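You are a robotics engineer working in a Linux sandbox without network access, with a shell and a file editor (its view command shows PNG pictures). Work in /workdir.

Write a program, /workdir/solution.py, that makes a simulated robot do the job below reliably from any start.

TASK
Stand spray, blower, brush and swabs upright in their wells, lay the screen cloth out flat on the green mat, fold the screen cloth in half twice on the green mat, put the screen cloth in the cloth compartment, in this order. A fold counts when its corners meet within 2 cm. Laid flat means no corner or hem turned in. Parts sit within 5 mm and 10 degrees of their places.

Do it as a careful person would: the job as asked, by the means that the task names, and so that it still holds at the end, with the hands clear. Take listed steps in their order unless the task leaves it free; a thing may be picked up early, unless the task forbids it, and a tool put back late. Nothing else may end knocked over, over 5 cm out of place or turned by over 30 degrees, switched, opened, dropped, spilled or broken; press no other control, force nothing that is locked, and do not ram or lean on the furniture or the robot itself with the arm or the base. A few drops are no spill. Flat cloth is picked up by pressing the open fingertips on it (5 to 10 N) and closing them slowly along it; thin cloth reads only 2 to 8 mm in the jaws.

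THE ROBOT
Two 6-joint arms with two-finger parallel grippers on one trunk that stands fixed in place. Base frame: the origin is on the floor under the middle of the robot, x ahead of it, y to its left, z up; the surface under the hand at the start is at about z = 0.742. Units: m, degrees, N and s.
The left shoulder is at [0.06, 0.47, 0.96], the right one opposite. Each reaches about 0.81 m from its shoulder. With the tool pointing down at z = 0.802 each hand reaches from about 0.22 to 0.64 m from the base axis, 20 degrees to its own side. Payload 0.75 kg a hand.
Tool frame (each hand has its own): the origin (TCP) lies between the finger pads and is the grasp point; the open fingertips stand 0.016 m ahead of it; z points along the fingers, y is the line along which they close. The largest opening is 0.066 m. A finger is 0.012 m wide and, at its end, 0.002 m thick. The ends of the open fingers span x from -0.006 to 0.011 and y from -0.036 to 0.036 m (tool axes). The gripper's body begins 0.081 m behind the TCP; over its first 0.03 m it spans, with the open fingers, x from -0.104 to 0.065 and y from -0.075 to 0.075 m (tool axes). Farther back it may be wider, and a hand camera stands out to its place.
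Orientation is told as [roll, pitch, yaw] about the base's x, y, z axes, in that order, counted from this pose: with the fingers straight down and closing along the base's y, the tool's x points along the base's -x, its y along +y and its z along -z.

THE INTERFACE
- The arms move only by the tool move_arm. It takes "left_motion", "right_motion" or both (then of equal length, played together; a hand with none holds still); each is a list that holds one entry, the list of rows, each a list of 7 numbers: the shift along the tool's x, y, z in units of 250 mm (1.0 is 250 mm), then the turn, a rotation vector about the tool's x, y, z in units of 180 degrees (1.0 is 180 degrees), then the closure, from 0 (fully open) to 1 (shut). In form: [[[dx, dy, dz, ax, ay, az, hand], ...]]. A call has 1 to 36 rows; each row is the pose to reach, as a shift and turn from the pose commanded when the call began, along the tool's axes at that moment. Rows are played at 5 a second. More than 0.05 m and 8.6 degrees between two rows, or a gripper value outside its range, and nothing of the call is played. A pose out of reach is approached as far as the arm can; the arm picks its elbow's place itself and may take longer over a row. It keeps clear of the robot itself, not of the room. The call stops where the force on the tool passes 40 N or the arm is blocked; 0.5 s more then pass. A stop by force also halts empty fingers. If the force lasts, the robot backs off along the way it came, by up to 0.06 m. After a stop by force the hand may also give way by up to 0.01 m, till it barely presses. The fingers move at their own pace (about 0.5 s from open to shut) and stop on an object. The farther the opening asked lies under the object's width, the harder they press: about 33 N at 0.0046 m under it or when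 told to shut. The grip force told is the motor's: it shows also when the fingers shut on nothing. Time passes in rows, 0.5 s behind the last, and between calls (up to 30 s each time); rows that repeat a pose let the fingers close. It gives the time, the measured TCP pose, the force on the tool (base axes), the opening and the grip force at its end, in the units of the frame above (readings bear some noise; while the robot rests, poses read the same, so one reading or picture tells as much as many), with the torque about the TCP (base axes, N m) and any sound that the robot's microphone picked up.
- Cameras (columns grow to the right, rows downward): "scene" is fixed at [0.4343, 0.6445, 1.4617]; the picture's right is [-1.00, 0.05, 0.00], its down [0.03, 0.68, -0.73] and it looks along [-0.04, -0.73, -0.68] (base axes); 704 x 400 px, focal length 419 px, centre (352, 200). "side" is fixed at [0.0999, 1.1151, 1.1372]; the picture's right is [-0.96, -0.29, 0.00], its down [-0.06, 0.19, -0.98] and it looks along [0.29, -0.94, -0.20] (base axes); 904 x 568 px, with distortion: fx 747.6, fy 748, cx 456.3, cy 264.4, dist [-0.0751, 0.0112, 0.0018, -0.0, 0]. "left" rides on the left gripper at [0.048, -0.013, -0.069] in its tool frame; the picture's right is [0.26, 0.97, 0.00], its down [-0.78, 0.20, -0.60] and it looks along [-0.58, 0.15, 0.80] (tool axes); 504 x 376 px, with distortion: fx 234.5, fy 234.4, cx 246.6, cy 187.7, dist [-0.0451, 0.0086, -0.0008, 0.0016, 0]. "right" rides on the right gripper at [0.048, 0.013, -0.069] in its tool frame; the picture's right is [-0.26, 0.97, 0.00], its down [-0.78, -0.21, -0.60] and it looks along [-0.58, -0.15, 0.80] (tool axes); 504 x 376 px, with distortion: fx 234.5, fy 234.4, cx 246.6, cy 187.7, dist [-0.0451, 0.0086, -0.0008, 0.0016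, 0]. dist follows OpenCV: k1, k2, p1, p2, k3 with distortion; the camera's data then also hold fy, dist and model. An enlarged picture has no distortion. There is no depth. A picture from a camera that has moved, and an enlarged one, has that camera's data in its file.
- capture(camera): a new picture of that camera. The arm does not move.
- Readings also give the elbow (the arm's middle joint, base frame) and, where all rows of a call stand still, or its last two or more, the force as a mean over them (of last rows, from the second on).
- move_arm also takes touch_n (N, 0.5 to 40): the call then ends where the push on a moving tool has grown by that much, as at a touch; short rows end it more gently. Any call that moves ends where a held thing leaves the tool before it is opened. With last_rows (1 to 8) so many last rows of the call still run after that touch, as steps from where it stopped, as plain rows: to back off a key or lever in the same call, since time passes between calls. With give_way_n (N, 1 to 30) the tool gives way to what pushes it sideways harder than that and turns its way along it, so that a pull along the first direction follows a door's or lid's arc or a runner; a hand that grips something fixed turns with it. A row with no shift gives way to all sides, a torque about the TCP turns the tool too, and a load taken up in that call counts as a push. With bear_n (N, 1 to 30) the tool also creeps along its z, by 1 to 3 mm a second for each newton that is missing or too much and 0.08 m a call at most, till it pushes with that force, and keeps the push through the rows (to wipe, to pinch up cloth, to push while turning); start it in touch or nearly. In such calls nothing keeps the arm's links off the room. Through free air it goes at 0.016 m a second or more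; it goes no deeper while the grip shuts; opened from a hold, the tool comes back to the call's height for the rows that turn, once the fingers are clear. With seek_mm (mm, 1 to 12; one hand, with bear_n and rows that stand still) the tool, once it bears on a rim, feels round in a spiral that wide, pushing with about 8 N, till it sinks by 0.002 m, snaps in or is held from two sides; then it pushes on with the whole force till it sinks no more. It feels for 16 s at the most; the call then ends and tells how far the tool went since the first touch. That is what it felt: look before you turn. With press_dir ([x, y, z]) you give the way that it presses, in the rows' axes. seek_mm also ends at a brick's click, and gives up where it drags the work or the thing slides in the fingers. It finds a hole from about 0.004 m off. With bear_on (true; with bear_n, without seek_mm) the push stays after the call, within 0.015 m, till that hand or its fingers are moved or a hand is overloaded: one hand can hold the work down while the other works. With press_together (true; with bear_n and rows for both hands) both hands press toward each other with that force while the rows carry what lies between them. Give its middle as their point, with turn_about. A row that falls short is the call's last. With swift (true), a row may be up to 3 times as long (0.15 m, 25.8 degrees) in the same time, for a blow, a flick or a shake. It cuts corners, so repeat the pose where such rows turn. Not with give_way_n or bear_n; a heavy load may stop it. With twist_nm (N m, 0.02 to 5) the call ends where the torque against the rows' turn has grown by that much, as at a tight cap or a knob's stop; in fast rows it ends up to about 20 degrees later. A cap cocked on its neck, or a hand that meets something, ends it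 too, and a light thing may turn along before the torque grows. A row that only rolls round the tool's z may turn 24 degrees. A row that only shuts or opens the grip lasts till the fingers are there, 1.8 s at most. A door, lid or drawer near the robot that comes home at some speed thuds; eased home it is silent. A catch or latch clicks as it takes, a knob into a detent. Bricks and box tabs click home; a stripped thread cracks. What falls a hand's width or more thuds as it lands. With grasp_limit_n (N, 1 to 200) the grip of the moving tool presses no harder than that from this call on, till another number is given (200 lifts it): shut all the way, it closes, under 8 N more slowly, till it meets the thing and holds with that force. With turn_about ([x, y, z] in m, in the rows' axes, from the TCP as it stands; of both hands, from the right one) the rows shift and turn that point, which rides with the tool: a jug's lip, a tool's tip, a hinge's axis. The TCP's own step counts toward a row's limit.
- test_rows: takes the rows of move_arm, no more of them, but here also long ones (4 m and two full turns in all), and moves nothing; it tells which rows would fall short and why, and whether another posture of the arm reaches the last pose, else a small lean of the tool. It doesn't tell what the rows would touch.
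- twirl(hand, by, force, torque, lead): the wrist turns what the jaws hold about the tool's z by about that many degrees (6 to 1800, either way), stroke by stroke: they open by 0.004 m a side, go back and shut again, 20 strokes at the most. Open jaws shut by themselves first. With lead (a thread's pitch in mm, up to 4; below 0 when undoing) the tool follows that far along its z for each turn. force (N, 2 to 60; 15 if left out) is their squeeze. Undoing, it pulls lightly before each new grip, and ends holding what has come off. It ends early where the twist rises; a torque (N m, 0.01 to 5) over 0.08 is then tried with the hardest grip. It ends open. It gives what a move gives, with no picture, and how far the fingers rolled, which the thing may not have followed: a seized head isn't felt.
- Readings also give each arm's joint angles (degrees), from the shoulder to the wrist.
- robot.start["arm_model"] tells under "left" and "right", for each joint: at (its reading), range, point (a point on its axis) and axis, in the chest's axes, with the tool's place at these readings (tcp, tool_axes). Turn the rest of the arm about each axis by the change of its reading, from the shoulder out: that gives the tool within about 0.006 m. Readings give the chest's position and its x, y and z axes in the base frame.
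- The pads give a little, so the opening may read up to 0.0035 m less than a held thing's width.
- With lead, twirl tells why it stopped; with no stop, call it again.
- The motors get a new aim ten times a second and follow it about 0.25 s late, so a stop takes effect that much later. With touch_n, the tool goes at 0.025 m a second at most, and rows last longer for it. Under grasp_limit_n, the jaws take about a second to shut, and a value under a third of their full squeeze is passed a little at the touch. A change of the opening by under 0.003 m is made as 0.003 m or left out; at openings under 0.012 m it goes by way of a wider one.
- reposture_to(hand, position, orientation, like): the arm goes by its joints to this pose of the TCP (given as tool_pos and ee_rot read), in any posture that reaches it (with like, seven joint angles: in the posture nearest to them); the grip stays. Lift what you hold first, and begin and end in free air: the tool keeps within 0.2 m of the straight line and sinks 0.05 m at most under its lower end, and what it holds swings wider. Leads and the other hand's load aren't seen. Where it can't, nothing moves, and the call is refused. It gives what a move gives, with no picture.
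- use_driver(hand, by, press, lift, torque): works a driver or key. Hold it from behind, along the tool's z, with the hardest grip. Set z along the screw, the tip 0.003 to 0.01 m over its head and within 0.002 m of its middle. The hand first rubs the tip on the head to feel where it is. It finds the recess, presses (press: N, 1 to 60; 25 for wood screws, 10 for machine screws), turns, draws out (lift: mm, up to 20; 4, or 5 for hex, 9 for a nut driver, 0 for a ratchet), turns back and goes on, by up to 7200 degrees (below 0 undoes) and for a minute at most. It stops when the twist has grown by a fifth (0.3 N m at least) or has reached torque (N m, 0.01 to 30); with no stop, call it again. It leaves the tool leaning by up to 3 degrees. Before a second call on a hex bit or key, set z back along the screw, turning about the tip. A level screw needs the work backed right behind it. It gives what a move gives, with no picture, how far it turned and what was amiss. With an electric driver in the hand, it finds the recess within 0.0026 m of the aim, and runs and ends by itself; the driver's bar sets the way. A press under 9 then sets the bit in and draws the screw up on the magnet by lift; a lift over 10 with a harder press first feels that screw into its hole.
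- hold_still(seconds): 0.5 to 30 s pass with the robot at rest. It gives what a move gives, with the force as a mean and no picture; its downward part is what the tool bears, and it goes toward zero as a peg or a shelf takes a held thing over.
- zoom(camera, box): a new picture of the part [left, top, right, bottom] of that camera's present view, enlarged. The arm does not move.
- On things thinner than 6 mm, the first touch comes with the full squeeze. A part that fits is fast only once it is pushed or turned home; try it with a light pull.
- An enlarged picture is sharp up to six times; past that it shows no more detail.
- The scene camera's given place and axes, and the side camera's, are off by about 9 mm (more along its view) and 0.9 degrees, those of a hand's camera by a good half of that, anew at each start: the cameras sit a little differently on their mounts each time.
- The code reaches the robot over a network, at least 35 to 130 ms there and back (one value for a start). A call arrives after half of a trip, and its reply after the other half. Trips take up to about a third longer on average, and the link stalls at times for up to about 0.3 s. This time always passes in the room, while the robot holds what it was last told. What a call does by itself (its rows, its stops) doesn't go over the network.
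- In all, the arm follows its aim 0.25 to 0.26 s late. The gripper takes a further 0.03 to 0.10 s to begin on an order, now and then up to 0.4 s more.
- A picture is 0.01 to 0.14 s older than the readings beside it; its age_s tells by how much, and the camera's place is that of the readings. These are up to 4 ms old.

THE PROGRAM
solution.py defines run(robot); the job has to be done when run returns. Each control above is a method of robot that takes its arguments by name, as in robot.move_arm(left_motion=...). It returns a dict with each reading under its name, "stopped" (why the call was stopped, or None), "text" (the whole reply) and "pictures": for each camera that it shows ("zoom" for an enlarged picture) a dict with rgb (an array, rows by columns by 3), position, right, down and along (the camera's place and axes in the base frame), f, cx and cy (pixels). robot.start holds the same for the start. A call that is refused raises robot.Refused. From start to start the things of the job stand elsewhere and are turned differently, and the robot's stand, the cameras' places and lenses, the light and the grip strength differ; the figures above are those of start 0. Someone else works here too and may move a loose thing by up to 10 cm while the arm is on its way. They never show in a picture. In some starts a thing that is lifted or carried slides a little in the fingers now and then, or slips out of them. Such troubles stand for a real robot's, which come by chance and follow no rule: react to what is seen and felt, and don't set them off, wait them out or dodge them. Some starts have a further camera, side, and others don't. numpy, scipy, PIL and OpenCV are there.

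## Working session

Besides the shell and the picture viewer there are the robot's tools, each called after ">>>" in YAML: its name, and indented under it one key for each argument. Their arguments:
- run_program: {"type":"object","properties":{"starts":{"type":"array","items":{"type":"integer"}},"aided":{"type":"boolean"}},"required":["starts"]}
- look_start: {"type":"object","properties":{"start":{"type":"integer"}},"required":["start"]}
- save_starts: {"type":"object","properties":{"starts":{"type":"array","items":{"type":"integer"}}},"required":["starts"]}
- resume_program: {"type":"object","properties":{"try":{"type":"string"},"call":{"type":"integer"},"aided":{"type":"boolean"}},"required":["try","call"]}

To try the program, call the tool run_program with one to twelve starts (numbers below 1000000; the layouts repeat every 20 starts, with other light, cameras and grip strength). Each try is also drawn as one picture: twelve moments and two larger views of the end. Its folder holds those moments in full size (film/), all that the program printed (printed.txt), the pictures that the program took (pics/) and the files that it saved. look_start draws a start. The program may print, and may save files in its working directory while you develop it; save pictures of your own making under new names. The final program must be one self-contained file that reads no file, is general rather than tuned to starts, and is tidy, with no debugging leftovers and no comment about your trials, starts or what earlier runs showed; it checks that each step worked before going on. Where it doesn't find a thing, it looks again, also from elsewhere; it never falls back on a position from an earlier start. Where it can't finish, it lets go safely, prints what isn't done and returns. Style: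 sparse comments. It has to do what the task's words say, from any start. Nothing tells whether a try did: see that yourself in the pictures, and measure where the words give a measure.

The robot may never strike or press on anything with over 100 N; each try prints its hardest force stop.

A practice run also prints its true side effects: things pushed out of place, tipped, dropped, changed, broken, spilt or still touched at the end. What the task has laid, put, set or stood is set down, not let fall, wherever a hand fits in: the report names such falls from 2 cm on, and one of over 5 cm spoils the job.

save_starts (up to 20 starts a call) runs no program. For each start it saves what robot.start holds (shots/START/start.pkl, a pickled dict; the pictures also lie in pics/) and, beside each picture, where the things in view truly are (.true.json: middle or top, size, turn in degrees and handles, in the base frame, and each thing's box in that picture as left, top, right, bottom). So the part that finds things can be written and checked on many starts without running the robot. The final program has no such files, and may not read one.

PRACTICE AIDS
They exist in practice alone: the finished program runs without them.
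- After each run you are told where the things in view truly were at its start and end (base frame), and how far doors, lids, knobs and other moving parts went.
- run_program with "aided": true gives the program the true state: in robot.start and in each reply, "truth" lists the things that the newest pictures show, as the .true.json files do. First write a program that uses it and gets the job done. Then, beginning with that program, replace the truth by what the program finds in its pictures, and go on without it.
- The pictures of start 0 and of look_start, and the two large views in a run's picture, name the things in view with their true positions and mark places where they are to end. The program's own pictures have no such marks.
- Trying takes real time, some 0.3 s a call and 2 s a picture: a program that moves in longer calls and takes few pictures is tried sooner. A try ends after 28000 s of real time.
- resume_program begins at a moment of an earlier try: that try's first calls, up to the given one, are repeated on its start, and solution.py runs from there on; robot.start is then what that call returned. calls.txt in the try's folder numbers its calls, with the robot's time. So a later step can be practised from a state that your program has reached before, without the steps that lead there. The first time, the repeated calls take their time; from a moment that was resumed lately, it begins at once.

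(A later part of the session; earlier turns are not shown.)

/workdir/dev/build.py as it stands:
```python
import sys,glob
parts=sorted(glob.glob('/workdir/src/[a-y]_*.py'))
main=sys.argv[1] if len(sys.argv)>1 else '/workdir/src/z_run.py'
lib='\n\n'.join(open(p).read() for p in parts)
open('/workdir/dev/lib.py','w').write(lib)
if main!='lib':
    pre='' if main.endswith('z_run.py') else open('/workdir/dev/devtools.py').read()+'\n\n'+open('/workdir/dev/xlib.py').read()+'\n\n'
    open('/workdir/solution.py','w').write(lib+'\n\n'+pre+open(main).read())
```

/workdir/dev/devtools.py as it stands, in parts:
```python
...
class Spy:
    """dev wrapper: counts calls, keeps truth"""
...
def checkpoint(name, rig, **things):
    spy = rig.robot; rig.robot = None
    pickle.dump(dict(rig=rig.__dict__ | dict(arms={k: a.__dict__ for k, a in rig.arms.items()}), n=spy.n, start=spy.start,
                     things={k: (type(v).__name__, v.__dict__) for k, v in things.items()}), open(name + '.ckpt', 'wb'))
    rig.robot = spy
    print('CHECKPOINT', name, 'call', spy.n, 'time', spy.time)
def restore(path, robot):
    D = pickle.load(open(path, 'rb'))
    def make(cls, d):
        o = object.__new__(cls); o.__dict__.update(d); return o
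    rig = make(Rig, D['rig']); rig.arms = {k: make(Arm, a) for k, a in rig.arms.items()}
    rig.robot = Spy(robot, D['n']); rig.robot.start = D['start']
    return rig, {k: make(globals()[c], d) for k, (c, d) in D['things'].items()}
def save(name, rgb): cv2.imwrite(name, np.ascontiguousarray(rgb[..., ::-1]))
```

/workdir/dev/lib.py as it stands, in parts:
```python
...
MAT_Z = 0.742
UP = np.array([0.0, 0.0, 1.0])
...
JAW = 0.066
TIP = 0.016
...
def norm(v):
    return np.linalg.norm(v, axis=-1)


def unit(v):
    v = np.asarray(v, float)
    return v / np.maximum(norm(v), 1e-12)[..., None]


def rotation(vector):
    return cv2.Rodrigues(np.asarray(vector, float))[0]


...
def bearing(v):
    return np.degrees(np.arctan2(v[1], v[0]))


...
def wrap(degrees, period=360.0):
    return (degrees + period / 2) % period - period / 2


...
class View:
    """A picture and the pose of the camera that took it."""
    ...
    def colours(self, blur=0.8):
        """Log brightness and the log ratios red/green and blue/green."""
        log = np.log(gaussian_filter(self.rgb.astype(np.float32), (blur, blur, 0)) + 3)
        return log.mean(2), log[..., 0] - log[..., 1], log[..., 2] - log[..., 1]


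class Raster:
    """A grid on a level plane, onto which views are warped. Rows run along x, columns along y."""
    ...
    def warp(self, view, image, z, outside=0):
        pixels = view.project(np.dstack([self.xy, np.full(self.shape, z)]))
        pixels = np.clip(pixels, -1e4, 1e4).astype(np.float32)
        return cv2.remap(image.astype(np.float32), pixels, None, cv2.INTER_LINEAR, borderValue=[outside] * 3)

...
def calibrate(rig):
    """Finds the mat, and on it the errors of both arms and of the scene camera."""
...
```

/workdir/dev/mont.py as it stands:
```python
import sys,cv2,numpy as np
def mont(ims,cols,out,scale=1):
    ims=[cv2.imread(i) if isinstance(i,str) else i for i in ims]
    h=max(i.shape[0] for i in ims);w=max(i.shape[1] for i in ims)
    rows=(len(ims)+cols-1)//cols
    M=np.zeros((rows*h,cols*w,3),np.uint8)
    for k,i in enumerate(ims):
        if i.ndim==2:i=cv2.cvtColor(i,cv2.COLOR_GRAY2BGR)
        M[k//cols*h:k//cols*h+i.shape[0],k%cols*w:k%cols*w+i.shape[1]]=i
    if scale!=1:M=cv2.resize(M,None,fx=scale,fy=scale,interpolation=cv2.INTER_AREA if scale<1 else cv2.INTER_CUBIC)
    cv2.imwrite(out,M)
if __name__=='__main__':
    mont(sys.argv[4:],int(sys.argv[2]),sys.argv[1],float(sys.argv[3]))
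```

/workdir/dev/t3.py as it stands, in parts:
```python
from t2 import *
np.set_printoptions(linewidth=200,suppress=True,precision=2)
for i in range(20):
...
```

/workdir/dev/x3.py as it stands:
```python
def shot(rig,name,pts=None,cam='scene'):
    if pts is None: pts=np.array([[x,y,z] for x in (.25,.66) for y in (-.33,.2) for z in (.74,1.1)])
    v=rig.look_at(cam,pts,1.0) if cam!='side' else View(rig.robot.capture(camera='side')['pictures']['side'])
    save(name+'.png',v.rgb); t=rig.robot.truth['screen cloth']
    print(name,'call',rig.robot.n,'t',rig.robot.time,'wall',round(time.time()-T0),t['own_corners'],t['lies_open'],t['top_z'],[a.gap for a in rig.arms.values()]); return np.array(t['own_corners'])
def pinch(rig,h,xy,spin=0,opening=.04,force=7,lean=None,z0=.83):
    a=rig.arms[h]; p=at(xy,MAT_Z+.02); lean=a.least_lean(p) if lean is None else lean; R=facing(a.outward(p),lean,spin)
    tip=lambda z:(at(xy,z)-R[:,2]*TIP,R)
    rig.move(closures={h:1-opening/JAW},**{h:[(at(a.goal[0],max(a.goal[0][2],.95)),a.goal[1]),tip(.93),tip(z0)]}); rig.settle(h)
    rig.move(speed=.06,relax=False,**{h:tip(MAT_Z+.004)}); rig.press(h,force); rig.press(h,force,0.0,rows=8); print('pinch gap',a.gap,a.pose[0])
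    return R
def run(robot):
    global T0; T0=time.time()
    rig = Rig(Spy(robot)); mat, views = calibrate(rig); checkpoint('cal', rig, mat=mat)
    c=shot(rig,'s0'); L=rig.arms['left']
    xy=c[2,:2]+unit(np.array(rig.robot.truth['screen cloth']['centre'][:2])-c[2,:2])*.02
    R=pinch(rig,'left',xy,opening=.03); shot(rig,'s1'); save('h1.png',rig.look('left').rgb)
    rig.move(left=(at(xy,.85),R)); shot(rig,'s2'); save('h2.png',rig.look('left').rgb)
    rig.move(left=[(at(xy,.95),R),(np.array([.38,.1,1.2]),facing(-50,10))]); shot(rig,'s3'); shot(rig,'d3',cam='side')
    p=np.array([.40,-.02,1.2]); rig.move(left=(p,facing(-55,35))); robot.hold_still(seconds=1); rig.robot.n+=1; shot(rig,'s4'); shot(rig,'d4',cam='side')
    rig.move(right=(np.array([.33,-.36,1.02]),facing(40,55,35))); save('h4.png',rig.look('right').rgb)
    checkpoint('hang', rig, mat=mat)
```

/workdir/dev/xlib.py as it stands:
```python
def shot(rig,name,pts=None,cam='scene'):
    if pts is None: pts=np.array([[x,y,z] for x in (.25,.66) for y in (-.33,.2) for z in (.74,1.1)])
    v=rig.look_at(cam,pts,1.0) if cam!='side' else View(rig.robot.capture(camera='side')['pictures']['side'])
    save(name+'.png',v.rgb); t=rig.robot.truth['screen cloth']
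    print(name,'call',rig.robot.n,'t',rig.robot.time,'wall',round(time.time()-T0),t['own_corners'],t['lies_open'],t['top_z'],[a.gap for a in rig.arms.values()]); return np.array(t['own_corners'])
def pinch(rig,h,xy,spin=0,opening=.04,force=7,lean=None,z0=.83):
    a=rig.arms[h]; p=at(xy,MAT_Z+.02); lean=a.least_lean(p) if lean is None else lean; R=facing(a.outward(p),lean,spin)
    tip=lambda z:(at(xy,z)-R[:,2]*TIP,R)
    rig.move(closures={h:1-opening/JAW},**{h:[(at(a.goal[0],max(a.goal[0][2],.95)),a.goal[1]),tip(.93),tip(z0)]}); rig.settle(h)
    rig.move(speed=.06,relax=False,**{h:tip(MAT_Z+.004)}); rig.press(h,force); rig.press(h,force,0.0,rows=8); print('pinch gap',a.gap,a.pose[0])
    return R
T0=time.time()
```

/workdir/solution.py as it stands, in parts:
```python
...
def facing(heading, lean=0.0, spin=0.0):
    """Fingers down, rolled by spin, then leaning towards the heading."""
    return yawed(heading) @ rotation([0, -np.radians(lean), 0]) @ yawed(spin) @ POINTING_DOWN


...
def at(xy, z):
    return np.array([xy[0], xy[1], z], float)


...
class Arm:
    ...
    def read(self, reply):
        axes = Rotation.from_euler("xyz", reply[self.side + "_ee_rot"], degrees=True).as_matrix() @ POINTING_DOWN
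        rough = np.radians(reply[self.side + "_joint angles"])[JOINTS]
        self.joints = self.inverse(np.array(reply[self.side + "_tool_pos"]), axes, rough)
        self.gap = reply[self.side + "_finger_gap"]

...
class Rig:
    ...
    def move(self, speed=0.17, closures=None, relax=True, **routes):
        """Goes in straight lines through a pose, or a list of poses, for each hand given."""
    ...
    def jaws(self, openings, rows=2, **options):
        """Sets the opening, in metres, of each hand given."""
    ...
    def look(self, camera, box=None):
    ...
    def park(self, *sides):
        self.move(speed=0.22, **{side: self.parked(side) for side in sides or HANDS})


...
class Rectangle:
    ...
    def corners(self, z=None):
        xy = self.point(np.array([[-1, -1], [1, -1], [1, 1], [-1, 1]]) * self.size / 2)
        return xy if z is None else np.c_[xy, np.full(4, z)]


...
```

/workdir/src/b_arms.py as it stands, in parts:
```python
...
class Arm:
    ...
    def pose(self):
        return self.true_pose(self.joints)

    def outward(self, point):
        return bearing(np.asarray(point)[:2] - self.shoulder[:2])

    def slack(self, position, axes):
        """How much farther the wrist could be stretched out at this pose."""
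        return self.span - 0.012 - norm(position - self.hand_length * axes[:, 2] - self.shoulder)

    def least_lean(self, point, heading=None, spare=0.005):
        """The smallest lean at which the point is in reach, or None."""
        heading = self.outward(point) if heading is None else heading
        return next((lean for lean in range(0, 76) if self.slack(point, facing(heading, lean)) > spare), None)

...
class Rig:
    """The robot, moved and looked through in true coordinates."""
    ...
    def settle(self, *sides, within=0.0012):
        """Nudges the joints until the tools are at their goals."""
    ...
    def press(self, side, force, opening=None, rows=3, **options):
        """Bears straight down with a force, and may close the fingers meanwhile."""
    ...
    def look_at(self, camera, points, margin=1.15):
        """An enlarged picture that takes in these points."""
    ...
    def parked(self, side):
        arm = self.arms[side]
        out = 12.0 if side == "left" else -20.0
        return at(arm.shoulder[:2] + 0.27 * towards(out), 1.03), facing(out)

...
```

View /workdir/view/a.png

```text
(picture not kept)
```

```bash
cd /workdir
sed -i 's/precision=2/precision=3/' dev/devtools.py
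python3 - <<'E'
s=open('dev/x3.py').read()
open('dev/xlib.py','w').write(s[:s.index('def run(robot)')]+'T0=time.time()\n')
s=open('dev/build.py').read()
s=s.replace("open('/workdir/dev/devtools.py').read()+'\\n\\n'","open('/workdir/dev/devtools.py').read()+'\\n\\n'+open('/workdir/dev/xlib.py').read()+'\\n\\n'")
open('dev/build.py','w').write(s)
E
cat > dev/x4.py <<'E'
def run(robot):
    rig,th=restore('/workdir/runs/008_start0/cal.ckpt',robot); mat=th['mat']
    c=shot(rig,'s0'); L=rig.arms['left']
    xy=np.array([.325,.215])
    R=pinch(rig,'left',xy,opening=.05); save('h1.png',rig.look('left').rgb)
    rig.move(left=(at(xy,.85),R)); shot(rig,'s2'); save('h2.png',rig.look('left').rgb)
    rig.move(left=[(at(xy,1.0),R),(np.array([.33,.13,1.17]),facing(-50,10))]); shot(rig,'s3'); shot(rig,'d3',cam='side')
    p=np.array([.42,-.04,1.17]); rig.move(left=(p,facing(-55,35))); rig.robot.hold_still(seconds=1); shot(rig,'s4'); shot(rig,'d4',cam='side')
    rig.move(right=(np.array([.33,-.36,1.0]),facing(40,45,35))); save('h4.png',rig.look('right').rgb)
    checkpoint('hang', rig, mat=mat)
    path=[(np.array([.50,-.02,1.13]),facing(-50,45)),(np.array([.5,-.05,1.08]),facing(-50,45)),(np.array([.3,.2,.80]),facing(-50,10))]
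    rig.park('right'); rig.move(speed=.12,left=path); shot(rig,'s5'); rig.jaws({'left':.04}); rig.move(left=(at(L.goal[0],.95),L.goal[1])); rig.park('left'); shot(rig,'s6',mat.corners(.742)+[0,.08,0])
E
python3 dev/build.py dev/x4.py
```

```text
(no output)
```

>>> resume_program:
  try: "runs/008_start0"
  call: 49
  aided: true

```text
start 0: the program ran to its end; ended at 130 s after 29 calls; force stops 0; side effects: none; picture: runs/009_start0/film.png
truly, at the start (base frame, m): spray bottle middle [0.667, 0.201, 0.799], turned -78.0 degrees; air blower middle [0.616, 0.315, 0.802], turned 141.0 degrees; dust brush middle [0.564, 0.133, 0.795], turned -72.0 degrees; swab tube middle [0.46, 0.172, 0.784], turned -87.0 degrees; screen cloth middle [0.347, 0.143, 0.762], its own corners [[0.318, 0.245, 0.741], [0.346, 0.139, 0.741], [0.427, 0.106, 0.752], [0.297, 0.167, 0.741]], 21% lying open; green mat top [0.46, -0.12, 0.742], turned 90.0 degrees; cloth compartment top [0.386, -0.455, 0.744], turned -90.0 degrees; network lead middle [0.376, 0.45, 0.743]; network plug middle [0.512, 0.421, 0.747], turned -90.0 degrees; kit case middle [0.42, -0.455, 0.754], turned -90.0 degrees; network plug middle [0.512, 0.479, 0.747], turned -90.0 degrees; sound plug middle [0.513, 0.546, 0.745], turned -90.0 degrees; sound lead middle [0.376, 0.575, 0.743]
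truly, at the end (base frame, m): spray bottle middle [0.667, 0.201, 0.799], turned -78.0 degrees; air blower middle [0.616, 0.315, 0.802], turned 141.0 degrees; dust brush middle [0.564, 0.133, 0.795], turned -72.0 degrees; swab tube middle [0.46, 0.172, 0.784], turned -87.0 degrees; screen cloth middle [0.324, 0.122, 0.762], its own corners [[0.282, 0.216, 0.741], [0.297, 0.147, 0.741], [0.441, 0.066, 0.749], [0.297, 0.117, 0.742]], 25% lying open; green mat top [0.46, -0.12, 0.742], turned 90.0 degrees; cloth compartment top [0.386, -0.455, 0.744], turned -90.0 degrees; sound lead middle [0.376, 0.575, 0.743]; network lead middle [0.376, 0.45, 0.743]; kit case middle [0.42, -0.455, 0.754], turned -90.0 degrees; sound plug middle [0.513, 0.546, 0.745], turned -90.0 degrees; network plug middle [0.512, 0.479, 0.747], turned -90.0 degrees; sound plug middle [0.513, 0.604, 0.745], turned -90.0 degrees; network plug middle [0.512, 0.421, 0.747], turned -90.0 degrees; video plug middle [0.51, 0.671, 0.746], turned -90.0 degrees
s0 call 50 t 77.8 wall 86 [[0.318, 0.245, 0.741], [0.346, 0.139, 0.741], [0.427, 0.106, 0.752], [0.297, 0.167, 0.741]] 0.21 0.809 [0.066, 0.066]
pinch gap 0.0037 [0.325 0.216 0.755]
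s2 call 59 t 98.3 wall 157 [[0.302, 0.229, 0.788], [0.327, 0.187, 0.779], [0.398, 0.149, 0.746], [0.247, 0.15, 0.742]] 0.2 0.877 [0.0032, 0.066]
s3 call 63 t 102.5 wall 180 [[0.316, 0.137, 1.109], [0.332, 0.115, 1.107], [0.383, 0.122, 0.964], [0.296, 0.119, 1.026]] 0.12 1.2 [0.0032, 0.066]
d3 call 64 t 102.5 wall 182 [[0.316, 0.137, 1.109], [0.332, 0.115, 1.107], [0.383, 0.123, 0.964], [0.295, 0.119, 1.026]] 0.12 1.2 [0.0032, 0.066]
s4 call 67 t 106.6 wall 197 [[0.414, -0.027, 1.078], [0.412, -0.039, 1.088], [0.463, -0.046, 0.949], [0.371, -0.028, 1.005]] 0.12 1.176 [0.0032, 0.066]
d4 call 68 t 106.6 wall 199 [[0.414, -0.027, 1.078], [0.412, -0.039, 1.088], [0.463, -0.045, 0.949], [0.37, -0.028, 1.005]] 0.12 1.176 [0.0032, 0.066]
CHECKPOINT hang call 70 time 111.3
s5 call 74 t 123.0 wall 248 [[0.282, 0.209, 0.741], [0.298, 0.148, 0.741], [0.442, 0.065, 0.745], [0.297, 0.117, 0.742]] 0.22 0.828 [0.0032, 0.066]
s6 call 78 t 129.8 wall 258 [[0.282, 0.216, 0.741], [0.297, 0.147, 0.741], [0.441, 0.066, 0.749], [0.297, 0.117, 0.742]] 0.25 0.803 [0.0403, 0.066]
```

```bash
cd /workdir; R=$(ls -d runs/* | tail -1); echo $R; python3 dev/mont.py view/a.png 3 0.6 $R/s3.png $R/s4.png $R/s5.png $R/d3.png $R/d4.png $R/s6.png $R/h1.png $R/h2.png $R/h4.png
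```

```text
runs/009_start0
```

View /workdir/view/a.png

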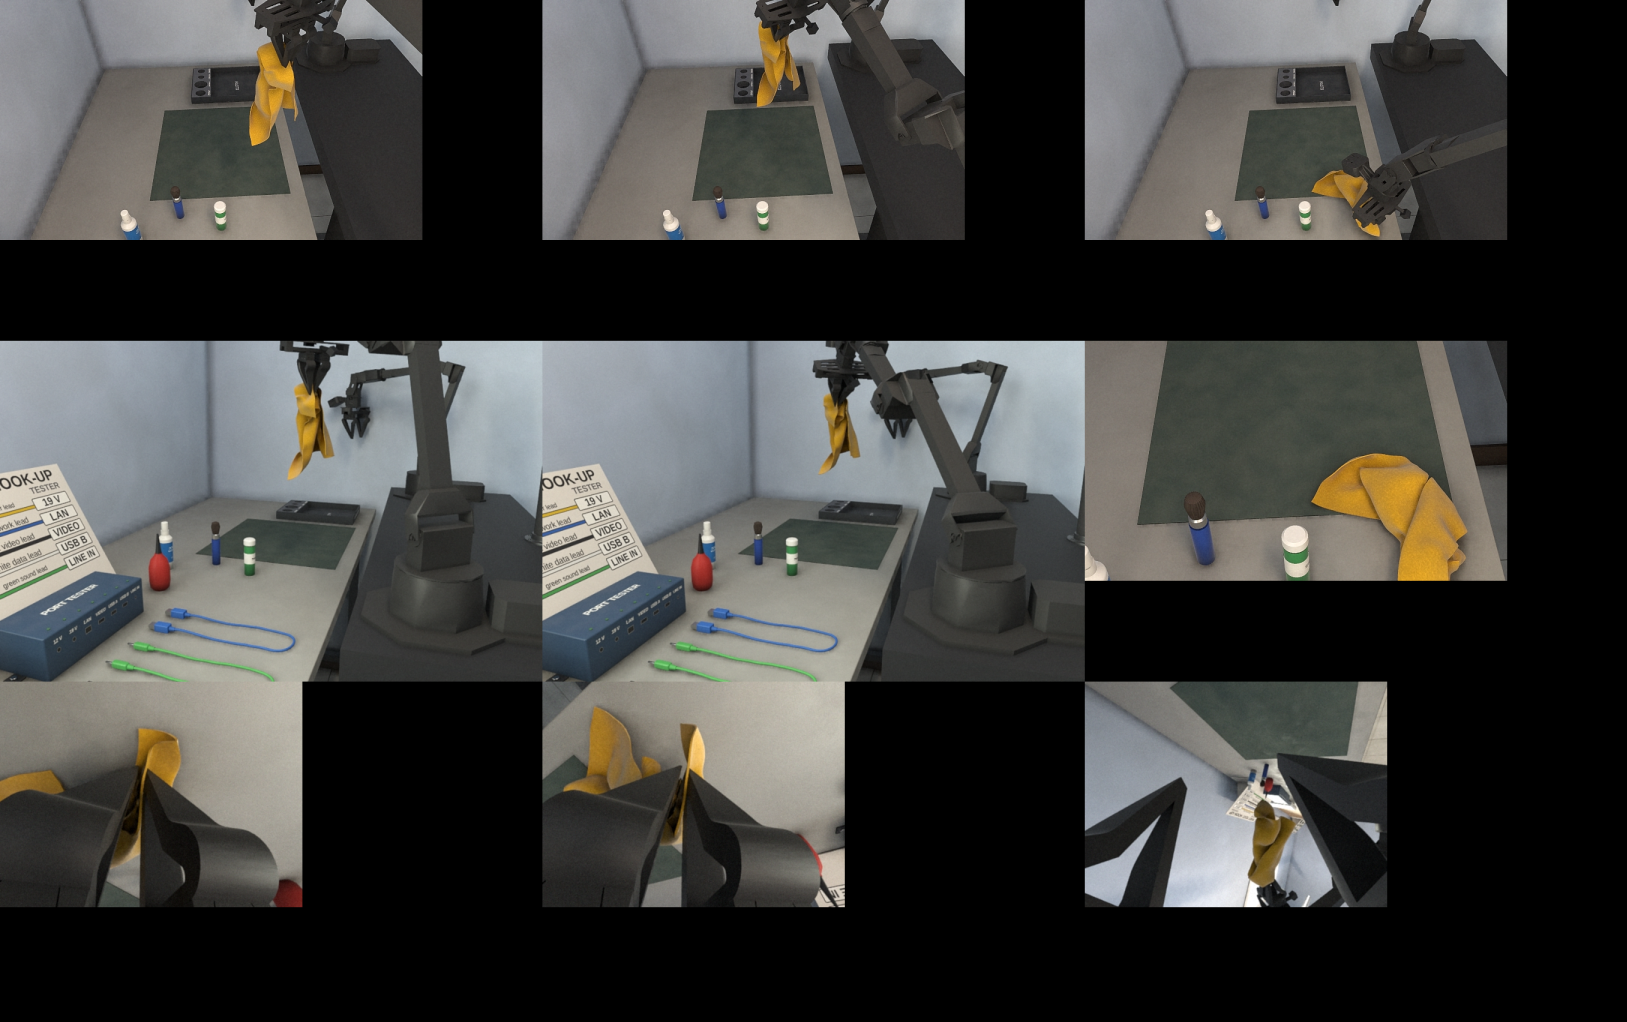

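```bash
cd /workdir
cat > dev/xlib.py <<'E'
T0=time.time()
def shot(rig,name,pts=None,cam='scene'):
    if pts is None: pts=np.array([[x,y,z] for x in (.25,.66) for y in (-.33,.2) for z in (.74,.8)])
    v=rig.look_at(cam,pts,1.0) if cam!='side' else View(rig.robot.capture(camera='side')['pictures']['side'])
    save(name+'.png',v.rgb); t=rig.robot.truth['screen cloth']; pickle.dump((v.__dict__,t),open(name+'.pkl','wb'))
    print(name,'c',rig.robot.n,'t',rig.robot.time,'w',round(time.time()-T0),t['own_corners'],t['lies_open'],[a.gap for a in rig.arms.values()],flush=True); return np.array(t['own_corners']),v
def ymask(v):
    l,r,b=v.colours(.7); return (r-b>.8)&(r<.75)&(r>0)
def inward(v,c):
    g=Raster(c[:2]-.04,c[:2]+.04,.001); m=(g.warp(v,ymask(v),c[2])>.5)&(norm(g.xy-c[:2])<.035)
    return unit(g.xy[m].mean(0)-c[:2]) if m.any() else np.array([1.,0])
def tool_for(a,p,closing,side=0):
    best=None
    for hd in (closing+90,closing-90):
        for flip in (0,180):
            if abs(wrap(hd+flip-a.outward(p)))>115: continue
            for lean in range(0,56):
                R=facing(hd,lean,flip)
                if a.slack(p-R[:,2]*TIP,R)>.004:
                    k=lean+.05*abs(wrap(hd+flip-a.outward(p)))
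                    if best is None or k<best[0]: best=(k,R)
                    break
    return best and best[1]
def tipat(xy,z,R): return (at(xy,z)-R[:,2]*TIP,R)
def pinch(rig,h,xy,R,opening=.04,force=7,rows=6,high=.86):
    a=rig.arms[h]
    rig.move(speed=.22,closures={h:1-opening/JAW},**{h:([(at(a.goal[0],high+.03),a.goal[1])] if a.goal[0][2]<high else [])+[tipat(xy,high,R),tipat(xy,.79,R)]}); rig.settle(h,within=.002)
    rig.move(speed=.08,relax=False,**{h:tipat(xy,MAT_Z+.003,R)}); rig.press(h,force); z=a.pose[0][2]; rig.press(h,force,0.0,rows=rows); print('pinch',h,'gap',a.gap,z,a.pose[0],flush=True)
    return a.gap>.0005
def easy(a,p,spin=0,least=0):
    p=np.array(p,float); return (p,facing(a.outward(p),max(least,a.least_lean(p) or 0),spin))
def spin_of(a):
    R=a.goal[1]; ax=np.cross(-UP,R[:,2]); t=unit(ax)*np.arctan2(norm(ax),-R[2,2]); return wrap(bearing(-(rotation(-t)@R)[:,0])-a.outward(a.goal[0]))
E
cat > dev/x5.py <<'E'
def run(robot):
    rig = Rig(Spy(robot)); mat, views = calibrate(rig); checkpoint('cal', rig, mat=mat)
    L,Rt=rig.arms['left'],rig.arms['right']
    c,v=shot(rig,'s0',np.array([[x,y,z] for x in (.25,.5) for y in (0,.33) for z in (.74,.8)]))
    cen=np.array(rig.robot.truth['screen cloth']['centre']); xy=cen[:2]*.45+c[0,:2]*.55
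    R=facing(L.outward(xy),0,0)
    rig.move(speed=.22,left=[tipat(xy,.9,R),tipat(xy,.765,R)]); rig.jaws({'left':0},4); print('gap',L.gap)
    rig.move(speed=.22,left=[tipat(xy,.98,R),easy(L,[.37,-.09,1.12],least=30)])
    c,v=shot(rig,'s1',np.array([[.37,-.09,z] for z in (.7,1.2)])); hang=1.12-c[:,2].min()
    rig.move(left=[easy(L,[.37,-.09,.75+hang]),easy(L,[.35,-.09+hang*.95,.79])]); rig.jaws({'left':.05}); rig.move(left=(at(L.goal[0],.95),L.goal[1])); rig.park('left')
    c,v=shot(rig,'s2'); k=c[:,1].argmin(); d=inward(v,c[k]); xy=c[k,:2]+d*.032
    R=tool_for(Rt,at(xy,.745),bearing(d)+90); ok=pinch(rig,'right',xy,R,.04); save('h2.png',rig.look('right').rgb)
    if not ok:
        xy=c[k,:2]+d*.045; pinch(rig,'right',xy,R,.06)
    sp=spin_of(Rt); top=np.array([.36,-.02,1.19])
    rig.move(speed=.22,right=[tipat(xy,.85,R),easy(Rt,top,sp,20)])
    rig.move(speed=.22,left=easy(L,[.33,.26,.98],-45,25))
    box=np.array([[x,y,z] for x in (.28,.44) for y in (-.1,.06) for z in (.76,1.2)])
    checkpoint('hang', rig, mat=mat)
    shot(rig,'s3',box); save('h3.png',rig.look('left').rgb)
    rig.move(right=easy(Rt,top,sp-90*np.sign(sp),20)); shot(rig,'s4',box); save('h4.png',rig.look('left').rgb); sp=spin_of(Rt)
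    rig.move(left=rig.parked('left'),right=easy(Rt,[.33,.08,1.15],sp,20))
    rig.move(right=[easy(Rt,[.38,-.27,.8],sp),easy(Rt,[.38,-.29,.78],sp)]); shot(rig,'s5')
    checkpoint('laid', rig, mat=mat)
E
python3 dev/build.py dev/x5.py
```

```text
(no output)
```

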